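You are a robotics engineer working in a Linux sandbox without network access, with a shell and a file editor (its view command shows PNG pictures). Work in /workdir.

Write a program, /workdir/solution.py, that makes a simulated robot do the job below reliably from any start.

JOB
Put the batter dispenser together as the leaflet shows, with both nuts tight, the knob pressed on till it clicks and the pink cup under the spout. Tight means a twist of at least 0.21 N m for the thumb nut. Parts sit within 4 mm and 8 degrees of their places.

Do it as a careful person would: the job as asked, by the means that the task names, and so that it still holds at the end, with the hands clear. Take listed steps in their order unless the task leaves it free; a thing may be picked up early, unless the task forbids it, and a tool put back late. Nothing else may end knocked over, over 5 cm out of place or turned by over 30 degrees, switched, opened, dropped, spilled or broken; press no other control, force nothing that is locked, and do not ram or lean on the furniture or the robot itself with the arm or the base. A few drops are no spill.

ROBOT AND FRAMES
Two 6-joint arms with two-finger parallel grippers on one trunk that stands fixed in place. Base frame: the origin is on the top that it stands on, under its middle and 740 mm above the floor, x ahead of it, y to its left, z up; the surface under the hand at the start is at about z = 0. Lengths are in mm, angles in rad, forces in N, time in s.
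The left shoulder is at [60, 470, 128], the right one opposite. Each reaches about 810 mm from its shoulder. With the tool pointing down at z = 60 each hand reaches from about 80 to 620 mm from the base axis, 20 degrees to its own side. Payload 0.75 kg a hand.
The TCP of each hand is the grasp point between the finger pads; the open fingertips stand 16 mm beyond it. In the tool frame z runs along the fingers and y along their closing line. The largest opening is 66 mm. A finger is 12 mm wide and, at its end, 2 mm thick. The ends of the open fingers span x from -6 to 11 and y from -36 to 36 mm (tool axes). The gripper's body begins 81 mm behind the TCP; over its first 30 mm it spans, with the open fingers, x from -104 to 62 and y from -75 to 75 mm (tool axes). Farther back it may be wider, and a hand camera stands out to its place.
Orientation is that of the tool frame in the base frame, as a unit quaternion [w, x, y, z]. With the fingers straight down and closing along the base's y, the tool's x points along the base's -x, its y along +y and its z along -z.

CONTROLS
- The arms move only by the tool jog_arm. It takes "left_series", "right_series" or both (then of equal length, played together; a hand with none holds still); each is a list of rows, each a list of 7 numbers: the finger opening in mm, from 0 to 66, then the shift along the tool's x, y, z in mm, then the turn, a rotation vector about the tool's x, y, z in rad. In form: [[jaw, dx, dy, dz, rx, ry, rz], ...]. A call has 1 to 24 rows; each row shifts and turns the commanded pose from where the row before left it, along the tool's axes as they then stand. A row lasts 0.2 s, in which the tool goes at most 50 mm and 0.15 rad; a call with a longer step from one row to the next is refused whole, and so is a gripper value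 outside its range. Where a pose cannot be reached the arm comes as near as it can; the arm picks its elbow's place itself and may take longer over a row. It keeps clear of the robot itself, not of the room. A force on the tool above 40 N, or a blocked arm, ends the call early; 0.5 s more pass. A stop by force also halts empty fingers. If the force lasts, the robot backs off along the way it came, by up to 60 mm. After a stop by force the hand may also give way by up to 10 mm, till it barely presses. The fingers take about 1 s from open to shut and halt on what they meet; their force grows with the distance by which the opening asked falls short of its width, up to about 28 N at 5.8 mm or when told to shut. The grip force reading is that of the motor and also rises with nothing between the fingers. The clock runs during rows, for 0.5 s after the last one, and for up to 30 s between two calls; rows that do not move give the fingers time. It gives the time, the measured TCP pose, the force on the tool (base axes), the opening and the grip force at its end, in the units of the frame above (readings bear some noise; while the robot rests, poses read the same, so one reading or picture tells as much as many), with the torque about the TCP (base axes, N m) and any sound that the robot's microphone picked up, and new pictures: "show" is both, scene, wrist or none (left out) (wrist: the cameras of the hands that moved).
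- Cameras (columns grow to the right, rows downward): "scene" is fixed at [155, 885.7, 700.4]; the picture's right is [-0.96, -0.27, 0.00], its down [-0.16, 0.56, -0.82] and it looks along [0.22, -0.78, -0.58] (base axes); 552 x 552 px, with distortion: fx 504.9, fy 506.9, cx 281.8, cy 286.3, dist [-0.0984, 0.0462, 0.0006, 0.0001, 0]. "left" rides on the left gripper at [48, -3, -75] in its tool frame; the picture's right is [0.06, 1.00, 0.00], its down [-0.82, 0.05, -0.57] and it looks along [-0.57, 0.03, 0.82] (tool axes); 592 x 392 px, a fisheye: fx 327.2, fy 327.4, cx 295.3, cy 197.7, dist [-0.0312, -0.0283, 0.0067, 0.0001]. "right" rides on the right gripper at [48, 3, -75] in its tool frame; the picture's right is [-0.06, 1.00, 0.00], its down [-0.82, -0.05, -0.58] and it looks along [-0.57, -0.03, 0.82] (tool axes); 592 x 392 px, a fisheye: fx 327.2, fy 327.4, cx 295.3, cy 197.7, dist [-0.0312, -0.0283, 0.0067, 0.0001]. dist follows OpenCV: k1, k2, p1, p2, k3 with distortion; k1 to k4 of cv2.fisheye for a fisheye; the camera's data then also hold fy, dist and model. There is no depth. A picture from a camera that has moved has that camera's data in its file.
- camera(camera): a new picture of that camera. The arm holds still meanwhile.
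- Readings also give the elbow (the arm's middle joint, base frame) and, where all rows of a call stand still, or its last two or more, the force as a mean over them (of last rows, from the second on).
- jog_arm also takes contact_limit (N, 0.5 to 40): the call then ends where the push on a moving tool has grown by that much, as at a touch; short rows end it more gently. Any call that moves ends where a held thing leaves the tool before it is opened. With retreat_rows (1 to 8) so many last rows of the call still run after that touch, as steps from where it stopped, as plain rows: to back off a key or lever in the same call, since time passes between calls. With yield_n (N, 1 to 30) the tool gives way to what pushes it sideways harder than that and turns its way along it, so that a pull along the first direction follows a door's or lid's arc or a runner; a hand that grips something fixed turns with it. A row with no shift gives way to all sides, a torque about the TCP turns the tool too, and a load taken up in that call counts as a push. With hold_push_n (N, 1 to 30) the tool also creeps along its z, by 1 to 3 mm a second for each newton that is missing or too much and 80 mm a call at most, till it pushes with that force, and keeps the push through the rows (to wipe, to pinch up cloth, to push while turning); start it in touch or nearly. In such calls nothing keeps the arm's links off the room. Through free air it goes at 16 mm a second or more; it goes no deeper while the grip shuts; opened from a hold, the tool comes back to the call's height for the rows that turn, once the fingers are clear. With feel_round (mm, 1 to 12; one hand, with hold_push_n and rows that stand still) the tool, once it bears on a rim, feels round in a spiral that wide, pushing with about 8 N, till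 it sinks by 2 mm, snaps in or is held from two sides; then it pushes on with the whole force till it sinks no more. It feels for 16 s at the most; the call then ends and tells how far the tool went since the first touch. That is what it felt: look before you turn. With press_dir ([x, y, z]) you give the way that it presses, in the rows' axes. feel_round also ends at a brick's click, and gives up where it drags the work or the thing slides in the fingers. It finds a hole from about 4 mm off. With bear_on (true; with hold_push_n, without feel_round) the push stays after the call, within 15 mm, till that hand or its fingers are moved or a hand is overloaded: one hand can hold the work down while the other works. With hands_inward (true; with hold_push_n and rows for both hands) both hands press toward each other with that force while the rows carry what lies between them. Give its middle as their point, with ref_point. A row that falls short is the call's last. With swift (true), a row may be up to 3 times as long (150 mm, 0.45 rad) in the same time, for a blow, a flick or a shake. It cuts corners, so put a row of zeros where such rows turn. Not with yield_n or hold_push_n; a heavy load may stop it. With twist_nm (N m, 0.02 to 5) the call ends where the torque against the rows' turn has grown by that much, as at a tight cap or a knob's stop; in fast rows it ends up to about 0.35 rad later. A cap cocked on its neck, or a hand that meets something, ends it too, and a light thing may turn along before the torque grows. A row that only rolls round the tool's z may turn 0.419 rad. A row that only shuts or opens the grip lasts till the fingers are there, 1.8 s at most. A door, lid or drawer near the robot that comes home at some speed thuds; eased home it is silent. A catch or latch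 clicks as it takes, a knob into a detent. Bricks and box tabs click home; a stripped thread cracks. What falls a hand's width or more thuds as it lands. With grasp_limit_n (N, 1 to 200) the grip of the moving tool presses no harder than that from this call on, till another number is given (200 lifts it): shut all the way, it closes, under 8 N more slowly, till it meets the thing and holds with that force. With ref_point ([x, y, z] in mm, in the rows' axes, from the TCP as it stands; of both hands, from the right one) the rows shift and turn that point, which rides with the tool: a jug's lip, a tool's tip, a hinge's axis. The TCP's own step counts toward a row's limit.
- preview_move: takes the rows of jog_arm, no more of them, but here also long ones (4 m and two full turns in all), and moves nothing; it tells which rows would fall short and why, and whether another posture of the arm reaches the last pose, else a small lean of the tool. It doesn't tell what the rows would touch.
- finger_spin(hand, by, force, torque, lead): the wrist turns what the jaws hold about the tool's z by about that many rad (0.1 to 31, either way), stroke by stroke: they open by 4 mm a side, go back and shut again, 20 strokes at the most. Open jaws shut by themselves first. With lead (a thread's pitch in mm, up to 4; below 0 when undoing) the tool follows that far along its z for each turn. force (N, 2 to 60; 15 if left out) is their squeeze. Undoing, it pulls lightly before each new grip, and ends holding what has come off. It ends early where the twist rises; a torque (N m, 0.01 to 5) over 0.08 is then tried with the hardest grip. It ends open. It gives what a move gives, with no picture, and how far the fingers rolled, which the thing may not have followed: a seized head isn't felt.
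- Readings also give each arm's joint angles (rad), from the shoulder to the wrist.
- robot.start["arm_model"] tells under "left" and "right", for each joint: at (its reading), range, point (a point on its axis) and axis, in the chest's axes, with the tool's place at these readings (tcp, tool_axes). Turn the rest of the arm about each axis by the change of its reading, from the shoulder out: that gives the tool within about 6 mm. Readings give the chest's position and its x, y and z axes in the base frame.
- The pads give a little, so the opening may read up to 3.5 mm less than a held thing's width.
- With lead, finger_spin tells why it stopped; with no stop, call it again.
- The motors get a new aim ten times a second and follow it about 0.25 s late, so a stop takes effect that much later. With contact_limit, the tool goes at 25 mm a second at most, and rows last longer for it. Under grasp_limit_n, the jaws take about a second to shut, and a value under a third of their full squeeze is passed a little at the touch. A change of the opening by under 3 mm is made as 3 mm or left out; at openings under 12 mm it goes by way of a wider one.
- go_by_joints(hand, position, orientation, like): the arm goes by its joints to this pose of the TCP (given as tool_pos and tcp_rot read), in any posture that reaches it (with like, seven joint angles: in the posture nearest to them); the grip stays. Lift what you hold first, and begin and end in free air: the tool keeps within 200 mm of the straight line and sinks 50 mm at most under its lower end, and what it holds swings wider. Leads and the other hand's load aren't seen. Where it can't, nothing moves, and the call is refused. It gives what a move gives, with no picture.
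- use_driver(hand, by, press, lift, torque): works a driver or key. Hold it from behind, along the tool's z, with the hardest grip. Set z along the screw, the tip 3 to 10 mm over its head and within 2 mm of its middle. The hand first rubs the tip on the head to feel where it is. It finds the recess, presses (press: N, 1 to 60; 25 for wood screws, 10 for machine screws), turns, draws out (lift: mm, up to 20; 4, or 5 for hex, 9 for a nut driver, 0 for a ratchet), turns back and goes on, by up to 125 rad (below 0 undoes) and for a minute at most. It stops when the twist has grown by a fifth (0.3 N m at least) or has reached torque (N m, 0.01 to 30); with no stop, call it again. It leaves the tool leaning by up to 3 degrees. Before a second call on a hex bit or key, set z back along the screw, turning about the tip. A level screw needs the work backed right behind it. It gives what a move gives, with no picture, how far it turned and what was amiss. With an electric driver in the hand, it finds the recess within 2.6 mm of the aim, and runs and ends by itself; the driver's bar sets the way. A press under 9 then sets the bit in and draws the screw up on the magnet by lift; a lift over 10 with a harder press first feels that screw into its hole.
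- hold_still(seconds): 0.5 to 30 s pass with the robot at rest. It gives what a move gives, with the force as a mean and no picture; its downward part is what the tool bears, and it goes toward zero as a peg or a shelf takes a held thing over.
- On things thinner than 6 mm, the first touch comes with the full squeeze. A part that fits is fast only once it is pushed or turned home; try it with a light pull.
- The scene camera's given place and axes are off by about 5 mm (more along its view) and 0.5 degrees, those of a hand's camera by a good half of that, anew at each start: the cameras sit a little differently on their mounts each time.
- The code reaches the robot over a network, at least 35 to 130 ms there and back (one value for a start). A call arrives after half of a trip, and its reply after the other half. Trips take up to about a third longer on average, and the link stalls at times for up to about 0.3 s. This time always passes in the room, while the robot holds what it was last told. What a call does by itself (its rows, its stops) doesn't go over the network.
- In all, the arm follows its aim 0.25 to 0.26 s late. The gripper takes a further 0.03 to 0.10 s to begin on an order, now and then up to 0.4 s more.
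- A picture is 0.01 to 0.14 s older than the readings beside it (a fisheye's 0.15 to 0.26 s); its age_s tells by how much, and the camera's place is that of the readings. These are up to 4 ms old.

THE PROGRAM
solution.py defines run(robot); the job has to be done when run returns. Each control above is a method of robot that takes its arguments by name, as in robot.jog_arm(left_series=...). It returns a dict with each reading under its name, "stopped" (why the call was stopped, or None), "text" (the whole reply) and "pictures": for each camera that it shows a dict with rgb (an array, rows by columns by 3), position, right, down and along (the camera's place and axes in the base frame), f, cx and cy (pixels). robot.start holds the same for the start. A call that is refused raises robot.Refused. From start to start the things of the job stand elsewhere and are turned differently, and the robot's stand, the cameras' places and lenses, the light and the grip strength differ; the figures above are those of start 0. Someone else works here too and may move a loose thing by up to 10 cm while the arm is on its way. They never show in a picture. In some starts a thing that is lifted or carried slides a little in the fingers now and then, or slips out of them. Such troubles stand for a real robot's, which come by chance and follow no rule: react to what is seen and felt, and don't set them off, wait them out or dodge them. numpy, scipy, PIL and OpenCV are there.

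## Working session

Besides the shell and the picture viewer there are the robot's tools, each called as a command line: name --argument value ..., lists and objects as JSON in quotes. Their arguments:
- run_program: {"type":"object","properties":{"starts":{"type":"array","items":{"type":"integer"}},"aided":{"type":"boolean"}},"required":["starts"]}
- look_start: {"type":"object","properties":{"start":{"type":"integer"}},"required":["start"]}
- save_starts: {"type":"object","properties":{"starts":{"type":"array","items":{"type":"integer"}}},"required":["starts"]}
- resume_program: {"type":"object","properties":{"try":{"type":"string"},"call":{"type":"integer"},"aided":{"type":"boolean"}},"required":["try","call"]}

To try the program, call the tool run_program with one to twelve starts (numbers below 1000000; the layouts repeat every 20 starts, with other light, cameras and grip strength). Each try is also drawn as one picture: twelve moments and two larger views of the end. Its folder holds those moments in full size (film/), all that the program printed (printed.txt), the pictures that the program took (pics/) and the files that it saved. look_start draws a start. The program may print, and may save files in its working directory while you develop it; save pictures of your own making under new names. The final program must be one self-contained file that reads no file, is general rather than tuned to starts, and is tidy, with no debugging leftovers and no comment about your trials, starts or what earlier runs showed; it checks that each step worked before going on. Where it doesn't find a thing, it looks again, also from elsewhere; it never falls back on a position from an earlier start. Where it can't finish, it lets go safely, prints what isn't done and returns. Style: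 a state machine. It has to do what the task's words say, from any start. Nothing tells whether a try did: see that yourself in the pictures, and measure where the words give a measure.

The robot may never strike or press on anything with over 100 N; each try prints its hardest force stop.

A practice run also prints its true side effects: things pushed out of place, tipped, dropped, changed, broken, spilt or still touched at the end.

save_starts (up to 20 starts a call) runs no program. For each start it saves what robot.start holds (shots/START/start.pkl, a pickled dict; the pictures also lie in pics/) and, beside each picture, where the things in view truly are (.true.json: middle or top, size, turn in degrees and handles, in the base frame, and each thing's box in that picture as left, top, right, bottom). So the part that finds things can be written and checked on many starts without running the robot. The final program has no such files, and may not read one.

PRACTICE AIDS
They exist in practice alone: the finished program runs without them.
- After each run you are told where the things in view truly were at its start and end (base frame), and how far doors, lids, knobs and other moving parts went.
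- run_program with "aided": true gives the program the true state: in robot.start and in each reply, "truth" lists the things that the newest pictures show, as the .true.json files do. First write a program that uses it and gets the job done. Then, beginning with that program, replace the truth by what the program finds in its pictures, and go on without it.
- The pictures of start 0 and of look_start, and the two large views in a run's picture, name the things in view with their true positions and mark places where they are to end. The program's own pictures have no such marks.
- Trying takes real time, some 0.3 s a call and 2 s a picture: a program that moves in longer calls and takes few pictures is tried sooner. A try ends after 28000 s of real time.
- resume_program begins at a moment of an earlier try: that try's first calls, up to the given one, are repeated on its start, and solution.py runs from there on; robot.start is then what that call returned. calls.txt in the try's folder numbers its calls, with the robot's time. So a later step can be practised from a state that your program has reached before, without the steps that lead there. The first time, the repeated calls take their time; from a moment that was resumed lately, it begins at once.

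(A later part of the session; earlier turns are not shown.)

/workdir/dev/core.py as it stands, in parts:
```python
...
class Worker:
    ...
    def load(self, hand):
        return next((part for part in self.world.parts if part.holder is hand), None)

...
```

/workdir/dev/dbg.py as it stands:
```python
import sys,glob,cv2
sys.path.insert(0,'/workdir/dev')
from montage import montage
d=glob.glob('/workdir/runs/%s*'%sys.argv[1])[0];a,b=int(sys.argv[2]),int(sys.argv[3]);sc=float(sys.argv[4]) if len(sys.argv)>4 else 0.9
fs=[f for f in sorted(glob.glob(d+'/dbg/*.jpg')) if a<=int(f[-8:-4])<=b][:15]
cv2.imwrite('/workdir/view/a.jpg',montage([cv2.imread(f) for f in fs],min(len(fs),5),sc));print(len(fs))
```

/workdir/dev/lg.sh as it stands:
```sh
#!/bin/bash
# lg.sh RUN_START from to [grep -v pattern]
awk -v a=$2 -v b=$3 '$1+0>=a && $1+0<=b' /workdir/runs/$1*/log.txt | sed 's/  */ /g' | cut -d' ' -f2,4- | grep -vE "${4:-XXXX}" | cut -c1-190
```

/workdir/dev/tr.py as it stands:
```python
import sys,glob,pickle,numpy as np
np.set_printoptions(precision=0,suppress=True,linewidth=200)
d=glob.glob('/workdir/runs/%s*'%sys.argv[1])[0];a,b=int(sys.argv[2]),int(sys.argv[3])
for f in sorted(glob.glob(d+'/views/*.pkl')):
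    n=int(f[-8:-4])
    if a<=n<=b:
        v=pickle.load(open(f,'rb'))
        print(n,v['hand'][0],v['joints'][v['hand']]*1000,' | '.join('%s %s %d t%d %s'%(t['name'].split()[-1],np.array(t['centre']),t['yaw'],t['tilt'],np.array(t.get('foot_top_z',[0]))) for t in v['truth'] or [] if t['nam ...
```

run_program --starts '[121,128,132,133,139,122,129,127]' --aided true

```text
start 121: the program ran to its end; ended at 1515 s after 864 calls; force stops 0; side effects: none; picture: runs/036_start121/film.png
truly, at the start (base frame, mm): dispenser stand middle [523.0, -98.0, 97.0], turned -3.0 degrees; small pink cup middle [243.0, -313.0, 27.0], turned 55.0 degrees; funnel yoke middle [351.0, 213.0, 28.0], turned 0.0 degrees; batter funnel middle [486.0, -364.0, 80.0], turned 130.0 degrees; valve rod middle [466.0, -257.0, 105.0], turned -90.0 degrees; valve spring middle [339.0, -93.0, 26.0], turned 65.0 degrees; funnel lid middle [256.0, -132.0, 27.0], turned -94.0 degrees; thumb nut middle [163.0, -16.0, 9.0], turned -113.0 degrees; thumb nut middle [431.0, 7.0, 21.0], turned 170.0 degrees; valve knob middle [307.0, 104.0, 25.0], turned 103.0 degrees; dispenser board middle [366.0, -72.0, 20.0], turned -90.0 degrees; dispenser leaflet middle [638.0, 228.0, 133.0], turned -90.0 degrees
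truly, at the end (base frame, mm): dispenser stand middle [339.0, -22.0, 103.0], turned -77.0 degrees; small pink cup middle [339.0, -22.0, 53.0], turned 66.0 degrees; funnel yoke middle [339.0, -22.0, 176.0], turned 103.0 degrees; batter funnel middle [339.0, -23.0, 151.0], turned 170.0 degrees; valve rod middle [340.0, -23.0, 177.0], turned -57.0 degrees; funnel lid middle [340.0, -23.0, 226.0], turned -50.0 degrees; thumb nut middle [361.0, -114.0, 188.0], turned -168.0 degrees; thumb nut middle [317.0, 70.0, 188.0], turned 144.0 degrees; valve knob middle [341.0, -23.0, 273.0], turned 115.0 degrees; dispenser leaflet middle [638.0, 228.0, 133.0], turned -90.0 degrees
The dispenser is put together.

start 128: the program ran to its end; ended at 1638 s after 900 calls; force stops 0; side effects: none; picture: runs/036_start128/film.png
truly, at the start (base frame, mm): dispenser stand middle [495.0, 11.0, 97.0], turned -174.0 degrees; small pink cup middle [258.0, -24.0, 27.0], turned 142.0 degrees; funnel yoke middle [351.0, 313.0, 28.0], turned 0.0 degrees; batter funnel middle [448.0, -314.0, 80.0], turned -140.0 degrees; valve rod middle [466.0, -157.0, 105.0], turned -90.0 degrees; valve spring middle [198.0, -200.0, 14.0], turned -50.0 degrees; funnel lid middle [235.0, -292.0, 27.0], turned 116.0 degrees; thumb nut middle [220.0, 148.0, 21.0], turned -166.0 degrees; thumb nut middle [411.0, 217.0, 21.0], turned -155.0 degrees; valve knob middle [361.0, 121.0, 25.0], turned -29.0 degrees; dispenser board middle [366.0, 28.0, 20.0], turned -90.0 degrees; dispenser leaflet middle [644.0, 342.0, 133.0], turned -91.0 degrees
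truly, at the end (base frame, mm): dispenser stand middle [322.0, -12.0, 103.0], turned -114.0 degrees; small pink cup middle [322.0, -12.0, 53.0], turned 140.0 degrees; funnel yoke middle [322.0, -12.0, 176.0], turned -114.0 degrees; batter funnel middle [322.0, -12.0, 151.0], turned -99.0 degrees; valve rod middle [322.0, -13.0, 177.0], turned -80.0 degrees; funnel lid middle [322.0, -13.0, 226.0], turned -92.0 degrees; thumb nut middle [361.0, 74.0, 188.0], turned -156.0 degrees; thumb nut middle [284.0, -99.0, 188.0], turned 114.0 degrees; valve knob middle [322.0, -14.0, 273.0], turned -40.0 degrees; steamer cloth middle [473.0, -535.0, 27.0], its own corners [[395.0, -482.0, 3.0], [362.0, -587.0, 2.0], [506.0, -606.0, 0.0], [500.0, -397.0, 47.0]], 25% lying open; dispenser leaflet middle [644.0, 342.0, 133.0], turned -91.0 degrees
Trouble in insert: the yoke does not go on
Trouble in regrip: the nut is not seen on its stud
The dispenser is put together.

start 132: the program ran to its end; ended at 1438 s after 778 calls; force stops 0; side effects: none; picture: runs/036_start132/film.png
truly, at the start (base frame, mm): dispenser stand middle [510.0, -16.0, 97.0], turned 2.0 degrees; small pink cup middle [212.0, -40.0, 27.0], turned -6.0 degrees; funnel yoke middle [351.0, 313.0, 28.0], turned 0.0 degrees; batter funnel middle [428.0, -303.0, 80.0], turned -132.0 degrees; valve rod middle [466.0, -157.0, 105.0], turned -90.0 degrees; valve spring middle [300.0, -347.0, 26.0], turned -26.0 degrees; funnel lid middle [207.0, -298.0, 27.0], turned -169.0 degrees; thumb nut middle [179.0, 251.0, 9.0], turned 105.0 degrees; thumb nut middle [278.0, 200.0, 21.0], turned 46.0 degrees; valve knob middle [503.0, 248.0, 25.0], turned 54.0 degrees; dispenser board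 middle [366.0, 28.0, 20.0], turned -90.0 degrees; dispenser leaflet middle [638.0, 328.0, 133.0], turned -90.0 degrees
truly, at the end (base frame, mm): dispenser stand middle [339.0, -16.0, 103.0], turned 97.0 degrees; small pink cup middle [339.0, -14.0, 53.0], turned -16.0 degrees; funnel yoke middle [339.0, -16.0, 176.0], turned -82.0 degrees; batter funnel middle [340.0, -16.0, 151.0], turned -85.0 degrees; valve rod middle [340.0, -16.0, 177.0], turned -67.0 degrees; funnel lid middle [340.0, -16.0, 226.0], turned -24.0 degrees; thumb nut middle [327.0, 79.0, 188.0], turned 34.0 degrees; thumb nut middle [352.0, -110.0, 188.0], turned 168.0 degrees; valve knob middle [339.0, -18.0, 273.0], turned 20.0 degrees; steamer cloth middle [473.0, -535.0, 27.0], its own corners [[395.0, -482.0, 3.0], [362.0, -587.0, 2.0], [506.0, -606.0, 0.0], [500.0, -397.0, 47.0]], 25% lying open; dispenser leaflet middle [638.0, 328.0, 133.0], turned -90.0 degrees
The dispenser is put together.

start 133: the program ran to its end; ended at 1513 s after 844 calls; force stops 0; side effects: none; picture: runs/036_start133/film.png
truly, at the start (base frame, mm): dispenser stand middle [463.0, -128.0, 97.0], turned 4.0 degrees; small pink cup middle [254.0, -56.0, 27.0], turned -25.0 degrees; funnel yoke middle [348.0, 226.0, 28.0], turned -1.0 degrees; batter funnel middle [389.0, -397.0, 80.0], turned -106.0 degrees; valve rod middle [455.0, -246.0, 105.0], turned -91.0 degrees; valve spring middle [499.0, -273.0, 26.0], turned -164.0 degrees; funnel lid middle [198.0, -226.0, 27.0], turned -48.0 degrees; thumb nut middle [186.0, 207.0, 15.0], turned 3.0 degrees; thumb nut middle [354.0, 106.0, 21.0], turned -55.0 degrees; valve knob middle [481.0, 81.0, 25.0], turned -46.0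 degrees; dispenser board middle [358.0, -59.0, 20.0], turned -91.0 degrees; dispenser leaflet middle [650.0, 280.0, 133.0], turned -90.0 degrees
truly, at the end (base frame, mm): dispenser stand middle [340.0, -25.0, 103.0], turned -80.0 degrees; small pink cup middle [339.0, -27.0, 53.0], turned -60.0 degrees; funnel yoke middle [340.0, -25.0, 176.0], turned -80.0 degrees; batter funnel middle [340.0, -25.0, 151.0], turned -67.0 degrees; valve rod middle [339.0, -25.0, 177.0], turned -64.0 degrees; funnel lid middle [339.0, -23.0, 226.0], turned -31.0 degrees; thumb nut middle [323.0, 68.0, 188.0], turned -164.0 degrees; thumb nut middle [356.0, -119.0, 188.0], turned -100.0 degrees; valve knob middle [339.0, -24.0, 273.0], turned -51.0 degrees; steamer cloth middle [472.0, -635.0, 27.0], its own corners [[395.0, -582.0, 3.0], [361.0, -687.0, 2.0], [506.0, -707.0, 0.0], [500.0, -497.0, 47.0]], 25% lying open; dispenser leaflet middle [650.0, 280.0, 133.0], turned -90.0 degrees
The dispenser is put together.

start 139: the program ran to its end; ended at 1716 s after 902 calls; force stops 0; side effects: valve spring is still touched; picture: runs/036_start139/film.png
truly, at the start (base frame, mm): dispenser stand middle [530.0, -47.0, 97.0], turned 170.0 degrees; small pink cup middle [228.0, -172.0, 27.0], turned -166.0 degrees; funnel yoke middle [351.0, 313.0, 28.0], turned 0.0 degrees; batter funnel middle [427.0, -331.0, 80.0], turned 93.0 degrees; valve rod middle [466.0, -157.0, 105.0], turned -90.0 degrees; valve spring middle [391.0, -251.0, 26.0], turned 21.0 degrees; funnel lid middle [227.0, -301.0, 27.0], turned -1.0 degrees; thumb nut middle [254.0, 117.0, 21.0], turned 122.0 degrees; thumb nut middle [497.0, 244.0, 21.0], turned 90.0 degrees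; valve knob middle [366.0, 220.0, 25.0], turned 19.0 degrees; dispenser board middle [366.0, 28.0, 20.0], turned -90.0 degrees; dispenser leaflet middle [638.0, 328.0, 133.0], turned -90.0 degrees
truly, at the end (base frame, mm): dispenser stand middle [366.0, 7.0, 103.0], turned 75.0 degrees; small pink cup middle [366.0, 8.0, 53.0], turned 179.0 degrees; funnel yoke middle [366.0, 7.0, 176.0], turned -105.0 degrees; batter funnel middle [366.0, 7.0, 151.0], turned 144.0 degrees; valve rod middle [366.0, 8.0, 177.0], turned -68.0 degrees; valve spring middle [362.0, 3.0, 323.0], turned 80.0 degrees; funnel lid middle [225.0, -300.0, 27.0], turned -1.0 degrees; thumb nut middle [391.0, 99.0, 188.0], turned -82.0 degrees; thumb nut middle [341.0, -84.0, 188.0], turned -54.0 degrees; valve knob middle [365.0, 220.0, 25.0], turned 19.0 degrees; dispenser board middle [365.0, 28.0, 20.0], turned -90.0 degrees
Trouble in next_step: the nut is not in sight
Trouble in pick: the nut is not where it was
Trouble in insert: the spring does not go on
Trouble in approach: a pose is out of reach
Trouble in approach: the spring has slipped
Trouble in approach: a pose is out of reach

start 122: the program ran to its end; ended at 1559 s after 831 calls; force stops 0; side effects: valve spring is still touched; picture: runs/036_start122/film.png
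truly, at the start (base frame, mm): dispenser stand middle [282.0, 102.0, 97.0], turned 178.0 degrees; small pink cup middle [256.0, -97.0, 27.0], turned -90.0 degrees; funnel yoke middle [351.0, 363.0, 28.0], turned 0.0 degrees; batter funnel middle [489.0, -233.0, 80.0], turned 127.0 degrees; valve rod middle [466.0, -107.0, 105.0], turned -90.0 degrees; funnel lid middle [344.0, -223.0, 27.0], turned 115.0 degrees; thumb nut middle [236.0, 259.0, 21.0], turned 111.0 degrees; thumb nut middle [501.0, 245.0, 21.0], turned -72.0 degrees; valve knob middle [476.0, 157.0, 25.0], turned 36.0 degrees; steamer cloth middle [472.0, -485.0, 27.0], its own corners [[395.0, -432.0, 3.0], [361.0, -537.0, 2.0], [506.0, -557.0, 0.0], [500.0, -347.0, 47.0]], 25% lying open; purple puto pack middle [146.0, -635.0, 23.0], turned 3.0 degrees; dispenser board middle [366.0, 78.0, 20.0], turned -90.0 degrees; dispenser leaflet middle [638.0, 378.0, 133.0], turned -90.0 degrees
truly, at the end (base frame, mm): dispenser stand middle [285.0, 33.0, 103.0], turned -93.0 degrees; small pink cup middle [284.0, 32.0, 53.0], turned -63.0 degrees; funnel yoke middle [285.0, 33.0, 176.0], turned -93.0 degrees; batter funnel middle [286.0, 33.0, 151.0], turned 171.0 degrees; valve rod middle [286.0, 33.0, 177.0], turned -61.0 degrees; valve spring middle [287.0, 25.0, 290.0], turned 88.0 degrees; funnel lid middle [344.0, -223.0, 27.0], turned 115.0 degrees; thumb nut middle [290.0, 128.0, 188.0], turned 71.0 degrees; thumb nut middle [280.0, -62.0, 188.0], turned 173.0 degrees; valve knob middle [476.0, 157.0, 25.0], turned 36.0 degrees; dispenser board middle [366.0, 78.0, 20.0], turned -90.0 degrees
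Trouble in ready_stand: the stand does not come along
Trouble in pick: no free route for the right hand
Trouble in survey: a move was stopped: None
Trouble in pick: the nut is not where it was
Trouble in insert: the spring does not go on
Trouble in insert: the spring does not go on
Trouble in insert: the spring does not go on
Trouble in approach: a pose is out of reach

start 129: the program ran to its end; ended at 1426 s after 793 calls; force stops 0; side effects: none; picture: runs/036_start129/film.png
truly, at the start (base frame, mm): dispenser stand middle [265.0, -103.0, 97.0], turned -174.0 degrees; small pink cup middle [453.0, -51.0, 27.0], turned -68.0 degrees; funnel yoke middle [351.0, 213.0, 28.0], turned 0.0 degrees; batter funnel middle [486.0, -358.0, 80.0], turned 158.0 degrees; valve rod middle [466.0, -257.0, 105.0], turned -90.0 degrees; valve spring middle [438.0, -194.0, 26.0], turned -12.0 degrees; funnel lid middle [254.0, -260.0, 27.0], turned 135.0 degrees; thumb nut middle [158.0, 114.0, 9.0], turned -156.0 degrees; thumb nut middle [361.0, 8.0, 21.0], turned 57.0 degrees; valve knob middle [386.0, 95.0, 25.0], turned -18.0 degrees; dispenser board middle [366.0, -72.0, 20.0], turned -90.0 degrees; steamer cloth middle [472.0, -635.0, 27.0], its own corners [[395.0, -582.0, 3.0], [361.0, -687.0, 2.0], [506.0, -707.0, 0.0], [500.0, -497.0, 47.0]], 25% lying open; dispenser leaflet middle [638.0, 228.0, 133.0], turned -90.0 degrees
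truly, at the end (base frame, mm): dispenser stand middle [298.0, -50.0, 103.0], turned 107.0 degrees; small pink cup middle [298.0, -50.0, 53.0], turned -36.0 degrees; funnel yoke middle [298.0, -50.0, 176.0], turned -73.0 degrees; batter funnel middle [298.0, -49.0, 151.0], turned -171.0 degrees; valve rod middle [298.0, -49.0, 177.0], turned -59.0 degrees; funnel lid middle [297.0, -48.0, 226.0], turned -103.0 degrees; thumb nut middle [270.0, 41.0, 188.0], turned -169.0 degrees; thumb nut middle [325.0, -141.0, 188.0], turned -69.0 degrees; valve knob middle [298.0, -49.0, 273.0], turned 17.0 degrees; steamer cloth middle [472.0, -635.0, 27.0], its own corners [[395.0, -582.0, 3.0], [361.0, -687.0, 2.0], [506.0, -707.0, 0.0], [500.0, -497.0, 47.0]], 25% lying open
Trouble in insert: the rod does not go on
The dispenser is put together.

start 127: the program ran to its end; ended at 1492 s after 808 calls; force stops 0; side effects: none; picture: runs/036_start127/film.png
truly, at the start (base frame, mm): dispenser stand middle [240.0, 15.0, 97.0], turned 10.0 degrees; small pink cup middle [478.0, -55.0, 27.0], turned 84.0 degrees; funnel yoke middle [351.0, 313.0, 28.0], turned 0.0 degrees; batter funnel middle [369.0, -257.0, 80.0], turned -160.0 degrees; valve rod middle [466.0, -157.0, 105.0], turned -90.0 degrees; valve spring middle [229.0, -162.0, 26.0], turned -19.0 degrees; funnel lid middle [219.0, -272.0, 27.0], turned -123.0 degrees; thumb nut middle [208.0, 206.0, 21.0], turned 63.0 degrees; thumb nut middle [448.0, 88.0, 21.0], turned -99.0 degrees; valve knob middle [589.0, 80.0, 13.0], turned 121.0 degrees; dispenser board middle [366.0, 28.0, 20.0], turned -90.0 degrees; dispenser leaflet middle [647.0, 343.0, 133.0], turned -91.0 degrees
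truly, at the end (base frame, mm): dispenser stand middle [307.0, 1.0, 103.0], turned 78.0 degrees; small pink cup middle [306.0, 1.0, 53.0], turned 97.0 degrees; funnel yoke middle [307.0, 0.0, 176.0], turned -102.0 degrees; batter funnel middle [307.0, 1.0, 151.0], turned -135.0 degrees; valve rod middle [307.0, 2.0, 177.0], turned -70.0 degrees; funnel lid middle [307.0, 2.0, 226.0], turned 110.0 degrees; thumb nut middle [287.0, -92.0, 188.0], turned 11.0 degrees; thumb nut middle [326.0, 94.0, 188.0], turned -136.0 degrees; valve knob middle [307.0, 3.0, 273.0], turned -30.0 degrees; steamer cloth middle [473.0, -535.0, 27.0], its own corners [[395.0, -482.0, 3.0], [362.0, -587.0, 2.0], [506.0, -606.0, 0.0], [500.0, -397.0, 47.0]], 25% lying open; dispenser leaflet middle [647.0, 343.0, 133.0], turned -91.0 degrees
Trouble in next_step: the cup is not in sight
The dispenser is put together.
```

```bash
cd /workdir; grep -n "TROUBLE\|STATE approach the spring" runs/036_start139/log.txt runs/036_start122/log.txt | cut -c1-150; a=$(grep "STATE pick the spring" runs/036_start139/log.txt | head -1 | awk '{print $1}'); dev/lg.sh 036_start139 $((a-5)) 902 'support 0.[0-4]' | cut -c1-170 | head -90
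```

```text
runs/036_start139/log.txt:218: 342  575 TROUBLE the nut is not in sight
runs/036_start139/log.txt:378: 591  899 TROUBLE the nut is not where it was
runs/036_start139/log.txt:584: 867 1234 STATE approach the spring over the rod
runs/036_start139/log.txt:603: 886 1255 TROUBLE the spring does not go on
runs/036_start139/log.txt:620: 890 1260 STATE approach the spring over the rod
runs/036_start139/log.txt:621: 890 1260 TROUBLE a pose is out of reach
runs/036_start139/log.txt:638: 894 1265 STATE approach the spring over the rod
runs/036_start139/log.txt:641: 898 1268 TROUBLE the spring has slipped
runs/036_start139/log.txt:658: 902 1273 STATE approach the spring over the rod
runs/036_start139/log.txt:659: 902 1273 TROUBLE a pose is out of reach
runs/036_start122/log.txt:95: 109  256 TROUBLE the stand does not come along
runs/036_start122/log.txt:322: 471  723 TROUBLE no free route for the right hand
runs/036_start122/log.txt:325: 477  730 TROUBLE a move was stopped: None
runs/036_start122/log.txt:345: 507  771 TROUBLE the nut is not where it was
runs/036_start122/log.txt:547: 771 1097 STATE approach the spring over the rod
runs/036_start122/log.txt:565: 785 1119 TROUBLE the spring does not go on
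runs/036_start122/log.txt:582: 789 1125 STATE approach the spring over the rod
runs/036_start122/log.txt:604: 807 1153 TROUBLE the spring does not go on
runs/036_start122/log.txt:621: 811 1159 STATE approach the spring over the rod
runs/036_start122/log.txt:641: 827 1179 TROUBLE the spring does not go on
runs/036_start122/log.txt:658: 831 1185 STATE approach the spring over the rod
runs/036_start122/log.txt:659: 831 1185 TROUBLE a pose is out of reach
847 TRUTH dispenser stand [366.0, 7.0, 103.0] 75.0 0 [12.0, 193.0]
847 TRUTH valve rod [366.0, 8.0, 177.0] -68.0 1 [84.0, 270.0]
847 follow rod 5 0.77 172 [ 68. 93. 79. 94. 100. 88.]
847 check rod 0.76 [ 0. -0.1 0.5]
847 STATE step_done the rod in the funnel
847 STATE next_step the rod in the funnel
852 spring bonus 0.00 support 0.65 193 [ 393. -249.8 26.7] tilt 2
852 spring bonus 0.00 support 0.66 192 [ 392.7 -250.1 26.6] tilt 1
852 spring bonus 0.00 support 0.65 193 [ 392.9 -249.8 26.6] tilt 1
852 spring bonus 0.00 support 0.58 193 [ 393.4 -249.5 26.7] tilt 4
852 STATE assess the spring over the rod
852 STATE choose_grasp the spring over the rod
852 plan right 0.56 pitch 30 None
852 STATE pick the spring over the rod
855 follow spring 5 0.52 101 [52.]
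855 follow spring 24 0.51 101 [51.]
859 follow spring 5 0.74 122 [74.]
865 grip opening 14.0
867 follow spring 5 0.5 72 [50.]
867 follow spring 24 0.76 71 [76.]
867 in hand [10.8 -0. 26. ] [ -0.2 -150.3 0.3] deg
867 STATE approach the spring over the rod
871 follow spring 5 0.61 109 [76. 34. 68. 56.]
871 follow spring 24 0.6 104 [78. 23. 70. 49.]
871 in hand [10.7 0.2 26.3] [ 0. -149.9 1.1] deg
873 lined up miss 1.19 [ 0.3 -1.1 0.6] [-0.1 -0. -0. ] deg
875 follow spring 5 0.56 109 [66. 37. 66. 72.]
875 follow spring 24 0.54 109 [63. 37. 68. 72.]
875 in hand [10.5 0.3 26.7] [ 0.1 -149.6 1.3] deg
880 lined up miss 0.49 [ 0.4 -0.3 0. ] [ 0.5 -0.4 -0.2] deg
880 STATE insert the spring over the rod
880 lower h 64.0 push 0.6 off [-0. -0.] [-4.3 -7.3 -5.5]
881 lower h 63.8 push 1.5 off [0.6 0.2] [-0.9 0.1 1.4]
882 lower h 59.5 push 0.8 off [0.6 0.3] [-0.7 -3. 0.6]
883 lower h 57.9 push 2.5 off [0.4 0.1] [0.9 0.2 5.7]
884 lower h 57.7 push 14.2 off [-0. -0.3] [-2.4 -2.7 8.5]
886 follow spring 5 0.56 107 [66. 38. 66. 78.]
886 follow spring 24 0.55 107 [67. 32. 67. 79.]
886 in hand [10.2 0.7 27.1] [ 0.3 -150. 2. ] deg
886 seating [ 1.2 79.5 0.8]
886 TROUBLE the spring does not go on
886 STATE recover the spring over the rod
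890 spring bonus 0.00 support 0.58 97 [369.5 14.8 300.3] tilt 10
890 spring bonus 0.00 support 0.57 110 [368.9 13.4 299.3] tilt 1
890 STATE approach the spring over the rod
890 TROUBLE a pose is out of reach
890 STATE recover the spring over the rod
894 spring bonus 0.00 support 0.56 96 [369.3 15.4 320.4] tilt 10
894 spring bonus 0.00 support 0.57 106 [369.1 13.8 319.7] tilt 3
894 STATE approach the spring over the rod
898 follow spring 5 0.44 108 [64. 6. 72. 80.]
898 follow spring 24 0.45 102 [43. 55. 73. 80.]
898 TROUBLE the spring has slipped
898 STATE recover the spring over the rod
902 spring bonus 0.00 support 0.56 121 [368.8 14.1 325.5] tilt 60
902 STATE approach the spring over the rod
902 TROUBLE a pose is out of reach
902 STATE recover the spring over the rod
```

```bash
cd /workdir; a=$(grep "STATE pick the spring" runs/036_start122/log.txt | head -1 | awk '{print $1}'); dev/lg.sh 036_start122 $((a-5)) 902 'support 0.[0-4]' | cut -c1-170 | head -110
```

```text
753 TRUTH dispenser stand [285.0, 33.0, 103.0] -93.0 0 [12.0, 193.0]
753 TRUTH valve rod [285.0, 34.0, 177.0] -63.0 1 [84.0, 270.0]
753 follow rod 5 0.81 190 [ 78. 84. 84. 88. 100. 95.]
753 check rod 0.8 [0.1 0. 0.6]
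753 STATE step_done the rod in the funnel
753 STATE next_step the rod in the funnel
757 spring bonus 0.00 support 0.84 145 [ 518.9 -117.5 26.6] tilt 1
757 STATE assess the spring over the rod
757 STATE choose_grasp the spring over the rod
757 plan right 0.37 pitch 30 None
757 STATE pick the spring over the rod
760 follow spring 5 0.83 93 [83.]
765 follow spring 5 0.68 109 [68.]
765 follow spring 24 0.68 109 [68.]
769 grip opening 14.4
771 follow spring 5 0.49 61 [49.]
771 follow spring 24 0.77 61 [77.]
771 in hand [ 9. 0.1 25.1] [ 19.3 -149.9 -7.2] deg
771 STATE approach the spring over the rod
775 follow spring 5 0.56 97 [78. 19. 82. 82.]
775 follow spring 24 0.63 99 [74. 43. 79. 81.]
775 in hand [ 9.4 0.4 24.4] [ 19.2 -149.9 -7.7] deg
776 lined up miss 0.57 [0.4 0.1 1. ] [-0.9 1.3 -0.2] deg
778 follow spring 5 0.65 97 [74. 49. 87. 80.]
778 follow spring 24 0.67 94 [78. 47. 87. 79.]
778 in hand [ 9.6 0.5 24.3] [ 19.3 -149.6 -7.4] deg
780 lined up miss 0.64 [-0.3 -0.6 0.3] [-0.1 0.1 -0.2] deg
780 STATE insert the spring over the rod
780 lower h 64.3 push -0.1 off [-0. 0.] [2.9 6.5 3.8]
781 lower h 61.0 push 1.1 off [0.6 0.3] [-0.4 1.6 1.6]
782 lower h 58.7 push 4.6 off [0.9 1. ] [ 0.4 -0.5 8.1]
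783 lower h 58.2 push 13.5 off [0. 0.1] [ 2.4 4.6 14.9]
785 follow spring 5 0.58 98 [69. 39. 68. 79.]
785 follow spring 24 0.63 98 [74. 44. 69. 79.]
785 in hand [ 9.1 0.5 24.6] [ 19.4 -150.8 -7.2] deg
785 seating [ 0.8 80. 1. ]
785 TROUBLE the spring does not go on
785 STATE recover the spring over the rod
789 spring bonus 0.00 support 0.54 74 [286.6 37.6 294.4] tilt 22
789 spring bonus 0.00 support 0.61 93 [285.1 33.8 296. ] tilt 2
789 STATE approach the spring over the rod
793 follow spring 5 0.67 94 [81. 43. 76. 62.]
793 follow spring 24 0.69 99 [83. 44. 77. 62.]
793 in hand [ 8.8 -0. 23.2] [ 19.1 -150.9 -9. ] deg
794 lined up miss 1.02 [-0.4 -0.1 2.4] [-0.2 1.6 0.2] deg
796 follow spring 5 0.6 99 [77. 29. 72. 83.]
796 follow spring 24 0.61 100 [78. 31. 74. 79.]
796 in hand [ 8.9 -0. 23.1] [ 19. -150.6 -9.4] deg
798 lined up miss 0.77 [-0.8 -0.2 0. ] [-0.2 -0.1 0.4] deg
798 STATE insert the spring over the rod
798 lower h 64.0 push -0.0 off [-0. -0.] [3.7 8.2 4.9]
799 lower h 59.7 push -0.0 off [ 0.3 -0.1] [-3.8 -6.8 -3.4]
800 lower h 59.6 push 1.7 off [0.6 0.5] [-1.3 -1.5 2. ]
801 lower h 59.5 push 4.3 off [1. 1.3] [1.5 0.7 9. ]
802 lower h 59.4 push 1.3 off [-0.3 -0.9] [3.7 5.6 5.7]
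803 lower h 59.2 push 2.4 off [-0.4 -0.5] [-3. -5.7 4.5]
804 lower h 59.4 push 6.0 off [-0.4 -0.1] [-1.9 -5.5 6.9]
805 lower h 59.2 push 9.2 off [-0.1 -0. ] [-1. -3.3 9.5]
807 follow spring 5 0.66 99 [80. 40. 73. 72.]
807 follow spring 24 0.51 101 [56. 43. 72. 74.]
807 in hand [ 8.7 0. 23.4] [ 19. -150.3 -9.3] deg
807 seating [ 0.8 80.6 0.9]
807 TROUBLE the spring does not go on
807 STATE recover the spring over the rod
811 spring bonus 0.00 support 0.53 87 [286.9 38.2 292.4] tilt 8
811 spring bonus 0.00 support 0.53 98 [286.4 36.3 293.5] tilt 2
811 STATE approach the spring over the rod
815 follow spring 5 0.47 104 [72. 5. 68. 69.]
815 follow spring 24 0.49 102 [62. 25. 69. 68.]
815 in hand [ 8.3 0.2 23.2] [ 18.8 -151. -10.3] deg
816 lined up miss 1.52 [1.2 0.3 2.2] [-0.2 1.2 -0.3] deg
818 follow spring 5 0.55 107 [71. 28. 78. 67.]
818 follow spring 24 0.49 106 [49. 49. 76. 64.]
818 in hand [ 8. -0. 23.8] [ 18.7 -150.4 -10.4] deg
820 lined up miss 0.59 [-0.2 -0.5 -0.6] [ 0.1 -0.1 -0.2] deg
820 STATE insert the spring over the rod
820 lower h 63.4 push -1.5 off [-0. -0.] [ 2.5 3.2 -0.1]
821 lower h 61.0 push -0.7 off [1. 1.2] [-3. -5.4 -3.7]
822 lower h 58.0 push 1.6 off [0.9 0.9] [1.8 4.2 8.2]
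823 lower h 57.2 push 11.9 off [-0.1 0.3] [ 3.3 5.7 16.3]
824 lower h 56.3 push 13.3 off [-0.5 0.3] [ 1. 1.4 12.6]
825 lower h 56.1 push 14.5 off [-0.2 0. ] [ 0.4 2.9 14.2]
827 follow spring 5 0.5 103 [52. 45. 71. 56.]
827 follow spring 24 0.48 101 [52. 39. 73. 54.]
827 in hand [ 7.9 -0.1 23.6] [ 18.9 -150.2 -10. ] deg
827 seating [ 2.5 78. 1.1]
827 TROUBLE the spring does not go on
827 STATE recover the spring over the rod
831 spring bonus 0.00 support 0.56 84 [288.2 31.4 287.2] tilt 10
831 STATE approach the spring over the rod
831 TROUBLE a pose is out of reach
831 STATE recover the spring over the rod
```

```bash
cd /workdir; python3 dev/tr.py 036_start122 770 830 spring rod | head -50; python3 dev/dbg.py 036_start122 778 793; grep -n "spring" src/30_parts.py src/20_shapes.py; grep -n "def spring_solids" -A8 src/30_parts.py;  grep -n "def rod_solids" -A8 src/30_parts.py
```

```text
771 r [ 722.  541. 1385. -291.  776.  641.] rod [285.  34. 177.] -63 t1 [ 84. 270.] | spring [ 518. -116.   66.] 21 t1 [52. 80.]
774 r [1114.  413.  785.  105. 1462. -119.] rod [285.  34. 177.] -63 t1 [ 84. 270.] | spring [282.  34. 301.] 77 t2 [286. 315.]
775 l [1474. -282. 1799. -568. 1090.  884.] rod [285.  34. 177.] -63 t1 [ 84. 270.] | spring [282.  34. 301.] 77 t2 [286. 315.]
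777 r [1109.  414.  799.  106. 1462. -127.] rod [285.  34. 177.] -63 t1 [ 84. 270.] | spring [284.  32. 295.] 77 t3 [281. 310.]
778 l [1475. -281. 1800. -568. 1089.  883.] rod [285.  34. 177.] -63 t1 [ 84. 270.] | spring [284.  32. 295.] 77 t3 [281. 310.]
784 r [1104.  360.  936.  117. 1351. -140.] rod [285.  34. 177.] -63 t1 [ 84. 270.] | spring [285.  31. 284.] 78 t2 [269. 298.]
785 l [1475. -280. 1805. -569. 1087.  884.] rod [285.  34. 177.] -63 t1 [ 84. 270.] | spring [285.  31. 284.] 78 t2 [269. 298.]
788 r [1103.  418.  785.  114. 1474. -129.] rod [285.  34. 177.] -63 t1 [ 84. 270.] | spring [285.  31. 297.] 79 t2 [283. 312.]
789 l [1463. -279. 1763. -538. 1122.  841.] rod [285.  34. 177.] -63 t1 [ 84. 270.] | spring [285.  31. 297.] 79 t2 [283. 312.]
792 r [1100.  432.  746.  134. 1500. -130.] rod [285.  34. 177.] -63 t1 [ 84. 270.] | spring [283.  32. 302.] 80 t3 [288. 317.]
793 l [1470. -276. 1799. -564. 1099.  883.] rod [285.  34. 177.] -63 t1 [ 84. 270.] | spring [283.  32. 302.] 80 t3 [288. 317.]
795 r [1097.  435.  760.  138. 1500. -132.] rod [285.  34. 177.] -63 t1 [ 84. 270.] | spring [284.  31. 296.] 80 t3 [281. 310.]
796 l [1471. -276. 1801. -565. 1099.  883.] rod [285.  34. 177.] -63 t1 [ 84. 270.] | spring [284.  31. 296.] 80 t3 [281. 310.]
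806 r [1094.  375.  910.  148. 1382. -151.] rod [285.  34. 177.] -62 t1 [ 84. 270.] | spring [283.  30. 283.] 81 t4 [269. 298.]
807 l [1472. -272. 1805. -566. 1095.  883.] rod [285.  34. 177.] -62 t1 [ 84. 270.] | spring [283.  30. 283.] 81 t4 [269. 298.]
810 r [1092.  451.  738.  144. 1508. -139.] rod [285.  33. 177.] -61 t0 [ 84. 270.] | spring [286.  33. 295.] 83 t6 [280. 309.]
811 l [1465. -283. 1771. -546. 1120.  853.] rod [285.  33. 177.] -61 t0 [ 84. 270.] | spring [286.  33. 295.] 83 t6 [280. 309.]
814 r [1090.  413.  784.  156. 1471. -133.] rod [285.  33. 177.] -61 t0 [ 84. 270.] | spring [284.  31. 302.] 83 t8 [287. 317.]
815 l [1158. -408. 1913.  -88.  880.  127.] rod [285.  33. 177.] -61 t0 [ 84. 270.] | spring [284.  31. 302.] 83 t8 [287. 317.]
817 r [1086.  413.  802.  156. 1470. -131.] rod [285.  33. 177.] -61 t0 [ 84. 270.] | spring [285.  29. 296.] 83 t7 [281. 311.]
818 l [1158. -409. 1915.  -87.  880.  126.] rod [285.  33. 177.] -61 t0 [ 84. 270.] | spring [285.  29. 296.] 83 t7 [281. 311.]
826 r [1077.  348.  967.  178. 1346. -154.] rod [285.  33. 177.] -61 t0 [ 84. 270.] | spring [285.  25. 281.] 88 t17 [266. 297.]
827 l [1156. -412. 1919.  -87.  878.  126.] rod [285.  33. 177.] -61 t0 [ 84. 270.] | spring [285.  25. 281.] 88 t17 [266. 297.]
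830 r [1076.  403.  836.  167. 1458. -135.] rod [286.  33. 177.] -61 t0 [ 84. 270.] | spring [287.  25. 290.] 88 t16 [275. 306.]
12
src/30_parts.py:11:               nut="black", spring="glint")
src/30_parts.py:23:    "spring": [Grip((0, 0, 18), 14.6, 7, 7, 8, (20, 30, 40, 50, 60, 75, 90), 200), Grip((0, 0, 10), 14.6, 9, 0, 6, (50, 60, 75, 90), 200)],
src/30_parts.py:72:def spring_solids():
src/30_parts.py:85:              funnel=funnel_solids, rod=rod_solids, spring=spring_solids, lid=lid_solids, knob=knob_solids)
72:def spring_solids():
73-    return [Lathe([(0, 0), (7.3, 0), (7.3, 28), (0, 28)], opaque=False)]
74-
75-
76-def lid_solids():
77-    return [Lathe([(4.85, 0), (40.6, 0), (43, LID_SKIRT), (47, LID_SKIRT), (47, 11.5), (12.9, 11.5), (12.9, 29.6), (4.85, 29.6), (4.85, 0)])]
78-
79-
80-def knob_solids():
67:def rod_solids():
68-    return [Lathe([(0, 0), (3.9, 0), (3.9, 28.9), (8.55, 34.3), (8.55, 44.7), (3.9, 48.7), (3.9, 98.9), (8.85, 98.9),
69-                   (8.85, COLLAR_TOP), (3.9, COLLAR_TOP), (3.9, 183.8), (2.7, ROD_TOP), (0, ROD_TOP)], soft=(3, 4))]
70-
71-
72-def spring_solids():
73-    return [Lathe([(0, 0), (7.3, 0), (7.3, 28), (0, 28)], opaque=False)]
74-
75-
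```

View /workdir/view/a.jpg

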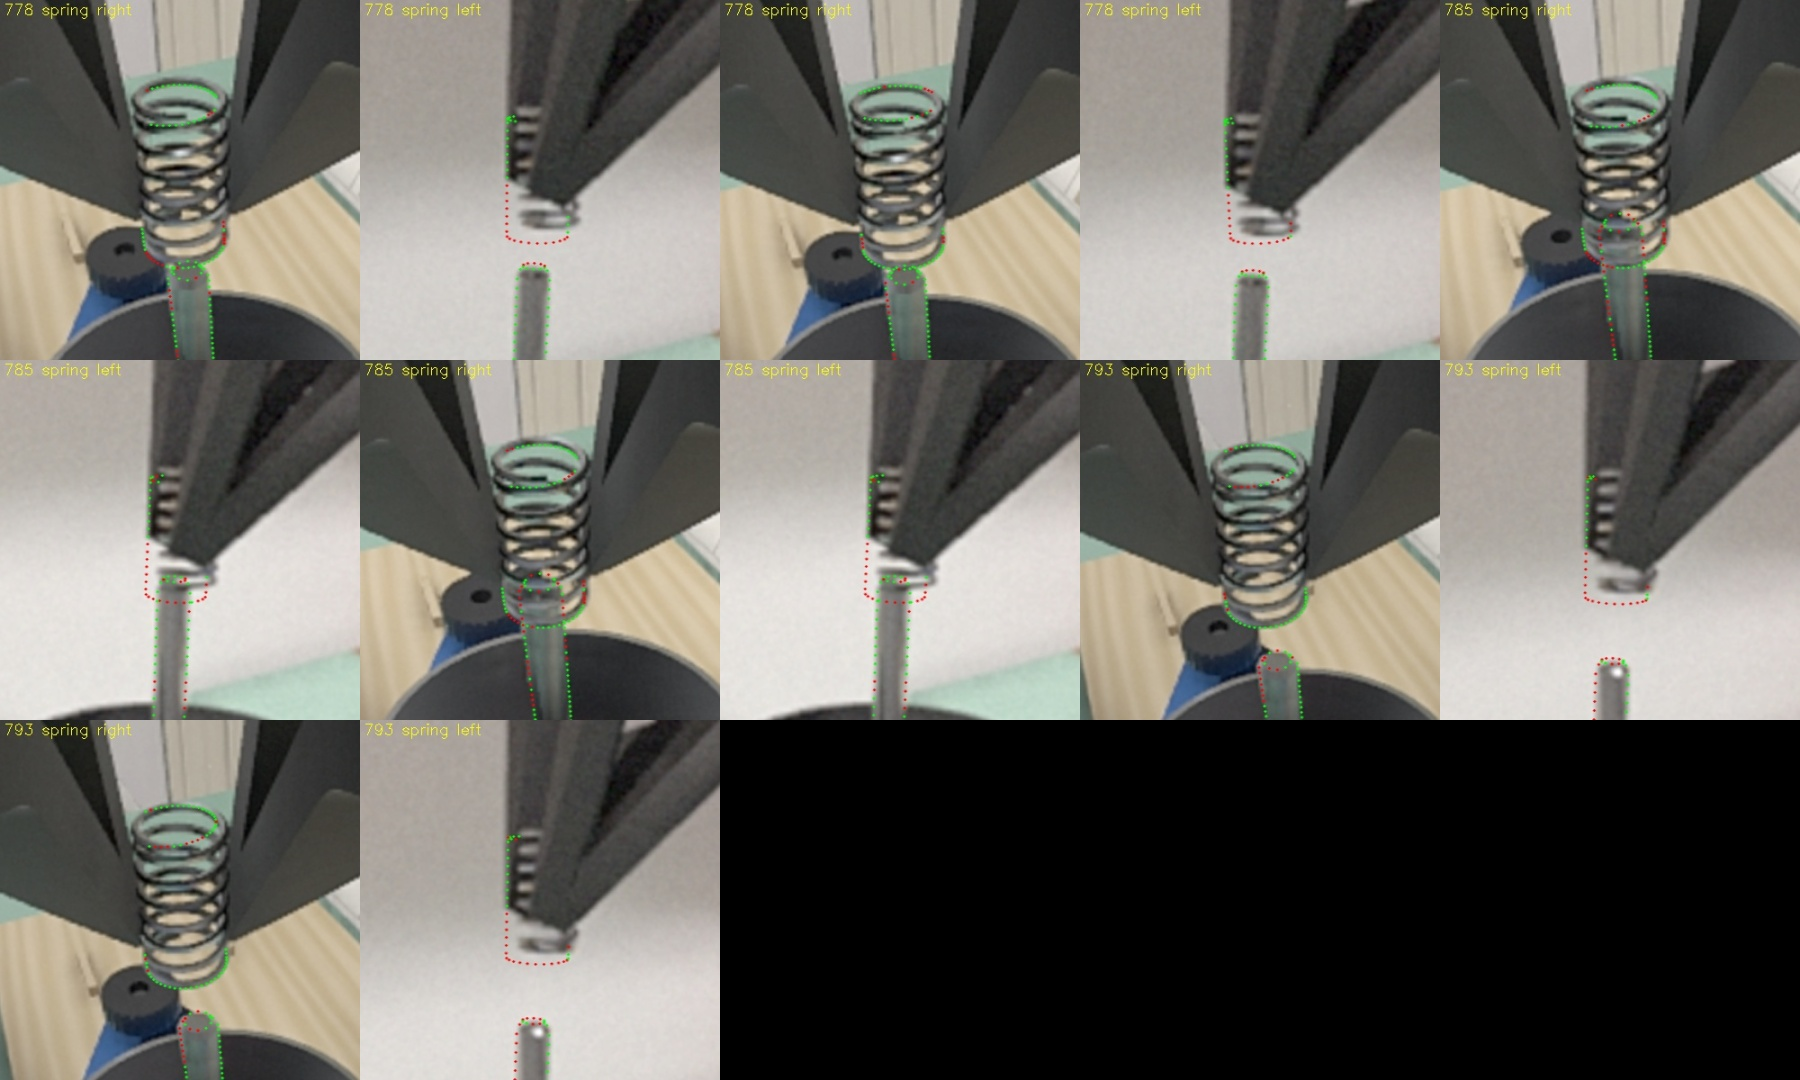

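```bash
cd /workdir; sed -n 1,95p src/20_shapes.py; sed -n 75,167p src/50_view.py; python3 -c "
import json;print([t for t in json.load(open('shots/19/pics/000_right.true.json')) if 'spring' in t['name']])" 2>&1 | cut -c1-600
```

```text
# --------------------------------------------------------------------------- shapes
# A solid gives its outline as seen from an eye (points and tangents), tells which
# points it hides from that eye, and gives points on its skin for collision checks.

def arc(centre, radius, step, start=0.0, end=2 * np.pi):
    count = max(int(radius * (end - start) / step), int(1 + 1.5 * (end - start)))
    angle = start + (np.arange(count) + 0.5) * (end - start) / count
    out = np.c_[np.cos(angle), np.sin(angle), 0 * angle]
    return np.array(centre) + radius * out, np.c_[-out[:, 1], out[:, 0], 0 * angle], out


def line(a, b, step):
    a, b = np.array(a, float), np.array(b, float)
    count = int(norm(b - a) / step + 0.7)
    share = (np.arange(count) + 0.5) / max(count, 1)
    return a + share[:, None] * (b - a), np.tile(unit(b - a), (count, 1))


def joined(pieces):
    pieces = [(np.zeros((0, 3)), np.zeros((0, 3)))] + [piece[:2] for piece in pieces]
    return tuple(np.vstack(column) for column in zip(*pieces))


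class Lathe:
    """Solid of revolution; the profile (radius, height) has the material on its left."""

    def __init__(self, profile, at=(0, 0, 0), soft=(), opaque=True):
        self.profile, self.at = np.array(profile, float), np.array(at, float)
        self.soft, self.opaque = soft, opaque
        along = unit(np.diff(self.profile, axis=0))
        self.normals = np.c_[along[:, 1], -along[:, 0]]

    def outline(self, eye, step):
        eye, pieces = eye - self.at, []
        for i, (radius, height) in enumerate(self.profile[:-1]):
            before, after = self.normals[i - 1], self.normals[i]
            if radius > 0:
                points, tangents, out = arc((0, 0, height), radius, step)
                sight = unit(eye - points)
                a, b = [(sight * out).sum(1) * n[0] + sight[:, 2] * n[1] for n in (before, after)]
                convex = before[0] * after[1] > before[1] * after[0]
                crease = (np.minimum(a, b) > 0.05) & (before @ after < 0.8) & (i not in self.soft)
                keep = crease | (convex & (np.minimum(a, b) <= 0.05) & (np.maximum(a, b) > 0))
                pieces.append((points[keep], tangents[keep]))
            if after[0] > 0.05:
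                cosine = (radius - after[1] / after[0] * (eye[2] - height)) / (norm(eye[:2]) + 1e-9)
                for side in (-1, 1) if abs(cosine) < 1 else ():
                    angle = np.arctan2(eye[1], eye[0]) + side * np.arccos(cosine)
                    ends = [(r * np.cos(angle), r * np.sin(angle), h) for r, h in self.profile[i:i + 2]]
                    pieces.append(line(*ends, step))
        points, tangents = joined(pieces)
        return points + self.at, tangents

    def hides(self, points, eye):
        hit = np.zeros(len(points), bool)
        if not self.opaque:
            return hit
        way, far, points = unit(eye - points), norm(eye - points)[:, None], points - self.at
        first, span = self.profile[:-1] - 0.08 * self.normals, np.diff(self.profile, axis=0)
        nr, nz = self.normals.T
        k, m = (first * self.normals).sum(1) - nz * points[:, 2:], -nz * way[:, 2:]
        a = nr ** 2 * (way[:, :2] ** 2).sum(1)[:, None] - m * m + 1e-12
        b = nr ** 2 * (points[:, :2] * way[:, :2]).sum(1)[:, None] - k * m
        c = nr ** 2 * (points[:, :2] ** 2).sum(1)[:, None] - k * k
        for sign in (-1, 1):
            t = (-b + sign * np.sqrt(np.maximum(b * b - a * c, 0))) / a
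            r = np.hypot(points[:, :1] + t * way[:, :1], points[:, 1:2] + t * way[:, 1:2]) - first[:, 0]
            h = points[:, 2:] + t * way[:, 2:] - first[:, 1]
            share = (r * span[:, 0] + h * span[:, 1]) / (span ** 2).sum(1)
            hit |= ((t > 0.4) & (t < far) & (share >= 0) & (share <= 1) & (abs(r * nr + h * nz) < 0.05)).any(1)
        return hit

    def skin(self, step):
        rings = [a + (b - a) * share for a, b in zip(self.profile, self.profile[1:])
                 for share in np.arange(0, 1, 1 / np.ceil(norm(b - a) / step))]
        return np.vstack([arc((0, 0, height), radius, step)[0] for radius, height in rings]) + self.at


class Slab:
    """Box with rounded edges."""

    def __init__(self, half, at, radius=0.1):
        self.half, self.at, self.radius = np.array(half, float), np.array(at, float), radius

    def outline(self, eye, step):
        pieces, core = [], self.half - self.radius
        for i, signs in itertools.product(range(3), ([0, 1, 1], [0, -1, 1], [0, 1, -1], [0, -1, -1])):
            axis, signs = np.eye(3)[i], np.roll(signs, i)
            middle = self.at + core * signs
            sight = (eye - middle) * (1 - axis)
            for side in (-1, 1):
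                out = unit(unit(sight) * self.radius / norm(sight) + side * np.cross(axis, unit(sight)))
                if (out * signs >= 0).all():
                    edge = middle + self.radius * out
                    pieces.append(line(edge - axis * core[i], edge + axis * core[i], 1.5 * step))
        s = np.minimum((flat * flat).sum(-1, keepdims=True), 2)
        slant = 2 * (flat @ k[[3, 2]])[..., None]
        return (flat * (1 + s * (k[0] + s * (k[1] + s * k[4])) + slant) + s * k[[3, 2]]) * self.focal + self.centre

    def project(self, points):
        return self.pixels(local(self.pose, points))

    def rays(self, pixels):
        lens = np.array([[self.focal[0], 0, self.centre[0]], [0, self.focal[1], self.centre[1]], [0, 0, 1]])
        undistort = cv2.fisheye.undistortPoints if self.fisheye else cv2.undistortPoints
        flat = undistort(np.asarray(pixels, float).reshape(-1, 1, 2), lens, self.distortion).reshape(-1, 2)
        return unit(np.c_[flat, np.ones(len(flat))]) @ self.pose[:3, :3].T

    def normals(self, points, tangents):
        pixels = self.project(points)
        along = unit(self.project(points + 0.1 * tangents) - pixels)
        return pixels, np.stack([along[..., 1], -along[..., 0]], -1)

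    def slopes(self, points, normals):
        """Pixels along the normals for each motion of the points about the origin."""
        moved = self.project(points[:, None] + 0.01 * np.eye(3)) - self.project(points)[:, None]
        gain = (moved * normals[:, None]).sum(2) / 0.01
        return np.c_[gain, np.cross(points, gain)]

    def tints(self):
        """A mask, 0 to 255, for each colour of the scene; the table's green sets the white balance."""
        logs = np.log(cv2.GaussianBlur(self.rgb.astype(np.float32), (0, 0), 0.8) + 4)
        warm, cool = logs[..., 0] - logs[..., 1], logs[..., 2] - logs[..., 1]
        level = logs.max(2) - np.percentile(logs.max(2)[self.free > 0], 70)
        table = (warm < -0.1) & (abs(cool + 0.13) < 0.15) & (level > -0.6)
        if table.sum() > 3000:
            warm, cool = warm - np.median(warm[table]) - 0.22, cool - np.median(cool[table]) - 0.13
        lit, yellow = level > -0.85, warm - cool
        timber = lit & (yellow > 0.28) & (warm < 0.4)
        limit = 0.6 * np.median(yellow[timber]) if timber.sum() > 3000 else 0.26
        neutral = (yellow < limit) & (yellow > -0.25) & (warm > -0.11) & (warm < 0.25)
        masks = dict(green=lit & (warm < -0.13) & (cool < 0.02), wood=lit & (yellow > limit) & (warm < 0.4) & (cool < -0.12),
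                     pale=neutral & (level > -0.45), steel=neutral, black=~lit & (abs(warm) < 0.3) & (abs(yellow) < 0.3),
                     blue=(level > -1.2) & (yellow < -0.35), red=(warm > 0.45) & (cool < 0.12 * warm) & (cool > -0.3 * warm),
                     pink=(warm > 0.3) & (cool > 0.1 * warm))
        tensor = structure(logs.mean(2, keepdims=True), 1.5)
        masks["glint"] = np.clip(np.sqrt((tensor[..., 2] - norm(tensor[..., :2])).clip(0) / 2) / 0.02 - 0.6, 0, 1)
        return {name: (255 * mask * self.free).astype(np.uint8) for name, mask in masks.items()}

    def shores(self):
        """A picture whose only edges lie between wood and table."""
        green, wood = [cv2.distanceTransform((cv2.blur(self.tints[name], (5, 5)) < 178).astype(np.uint8), cv2.DIST_L2, 3)
                       for name in ("green", "wood")]
        return np.clip(green - wood, -3, 3)[..., None] * 10

    def edges(self, pixels, normals, reach):
        """Distance along each normal to the likeliest edge, and that edge's strength."""
        image = self.image if reach < COARSE else self.shores
        span = int(np.ceil(2 * reach)) + 2
        steps = np.arange(-span, span + 0.1, 0.5)
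        across = pixels[:, None] + steps[:, None] * normals[:, None]
        along = (normals[:, ::-1] * [-1, 1])[:, None]
        profile = sum(sample(image, across + k * along) for k in (-1, 0, 1)) / 3
        strength, steps = norm(profile[:, 2:] - profile[:, :-2]), steps[2:-2]
        a, b, c = strength[:, :-2], strength[:, 1:-1], strength[:, 2:]
        merit = np.where((b > a) & (b >= c), b / (b + 10) * np.exp(-0.5 * (steps / reach) ** 2), 0)
        best = (np.arange(len(pixels)), merit.argmax(1))
        a, b, c = a[best], b[best], c[best]
        return steps[best[1]] + 0.25 * (a - c) / np.minimum(a - 2 * b + c, -1e-6), np.where(merit[best] > 0, b, 0)

    @functools.lru_cache(30)
    def grain(self, blur, glint):
        tensor = structure(cv2.GaussianBlur(self.tints["glint"].astype(np.float32), (0, 0), 2) / 6.4 if glint else self.image, 0.7)
        return cv2.GaussianBlur(tensor[..., :2] / (tensor[..., 2:] + 25) * self.free[..., None], (0, 0), blur)

    def agreement(self, pixels, normals, blur, glint=False):
        """How well the picture's edges near the pixels lie across the normals, -1 to 1."""
        grain = sample(self.grain(blur, glint), pixels)
        nx, ny = normals[..., 0], normals[..., 1]
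        return grain[..., 0] * (nx * nx - ny * ny) + grain[..., 1] * 2 * nx * ny

    def match(self, pixels, normals, search, glint):
        """Slides an outline over the picture, whole if the search is wide, else side by side: distances and weights."""
        steps = np.linspace(-search, search, 25 if search > 8 else 17)
        shifts = np.stack(np.meshgrid(steps, steps), -1).reshape(-1, 2)
        merits = self.agreement(pixels + shifts[:, None], normals, 1.5 if search > 8 else 0.5, glint)
        out = pixels - pixels.mean(0)
        sides = (np.arctan2(out[:, 1], out[:, 0]) * 3 / np.pi + 3).astype(int) * (search <= 8 and len(pixels) > 90)
        miss, weight = np.zeros((2, len(pixels)))
        for side in np.unique(sides):
            merit = merits[:, sides == side].mean(1) * (1 - 0.1 * (norm(shifts) / search) ** 2)
            miss[sides == side] = normals[sides == side] @ shifts[merit.argmax()]
            weight[sides == side] = 0.1 * max(merit.max() - 0.15, 0)
        return miss, weight


Traceback (most recent call last):
  File "<string>", line 2, in <module>
    import json;print([t for t in json.load(open('shots/19/pics/000_right.true.json')) if 'spring' in t['name']])
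                                                                                                      ~^^^^^^^^
TypeError: string indices must be integers, not 'str'
```

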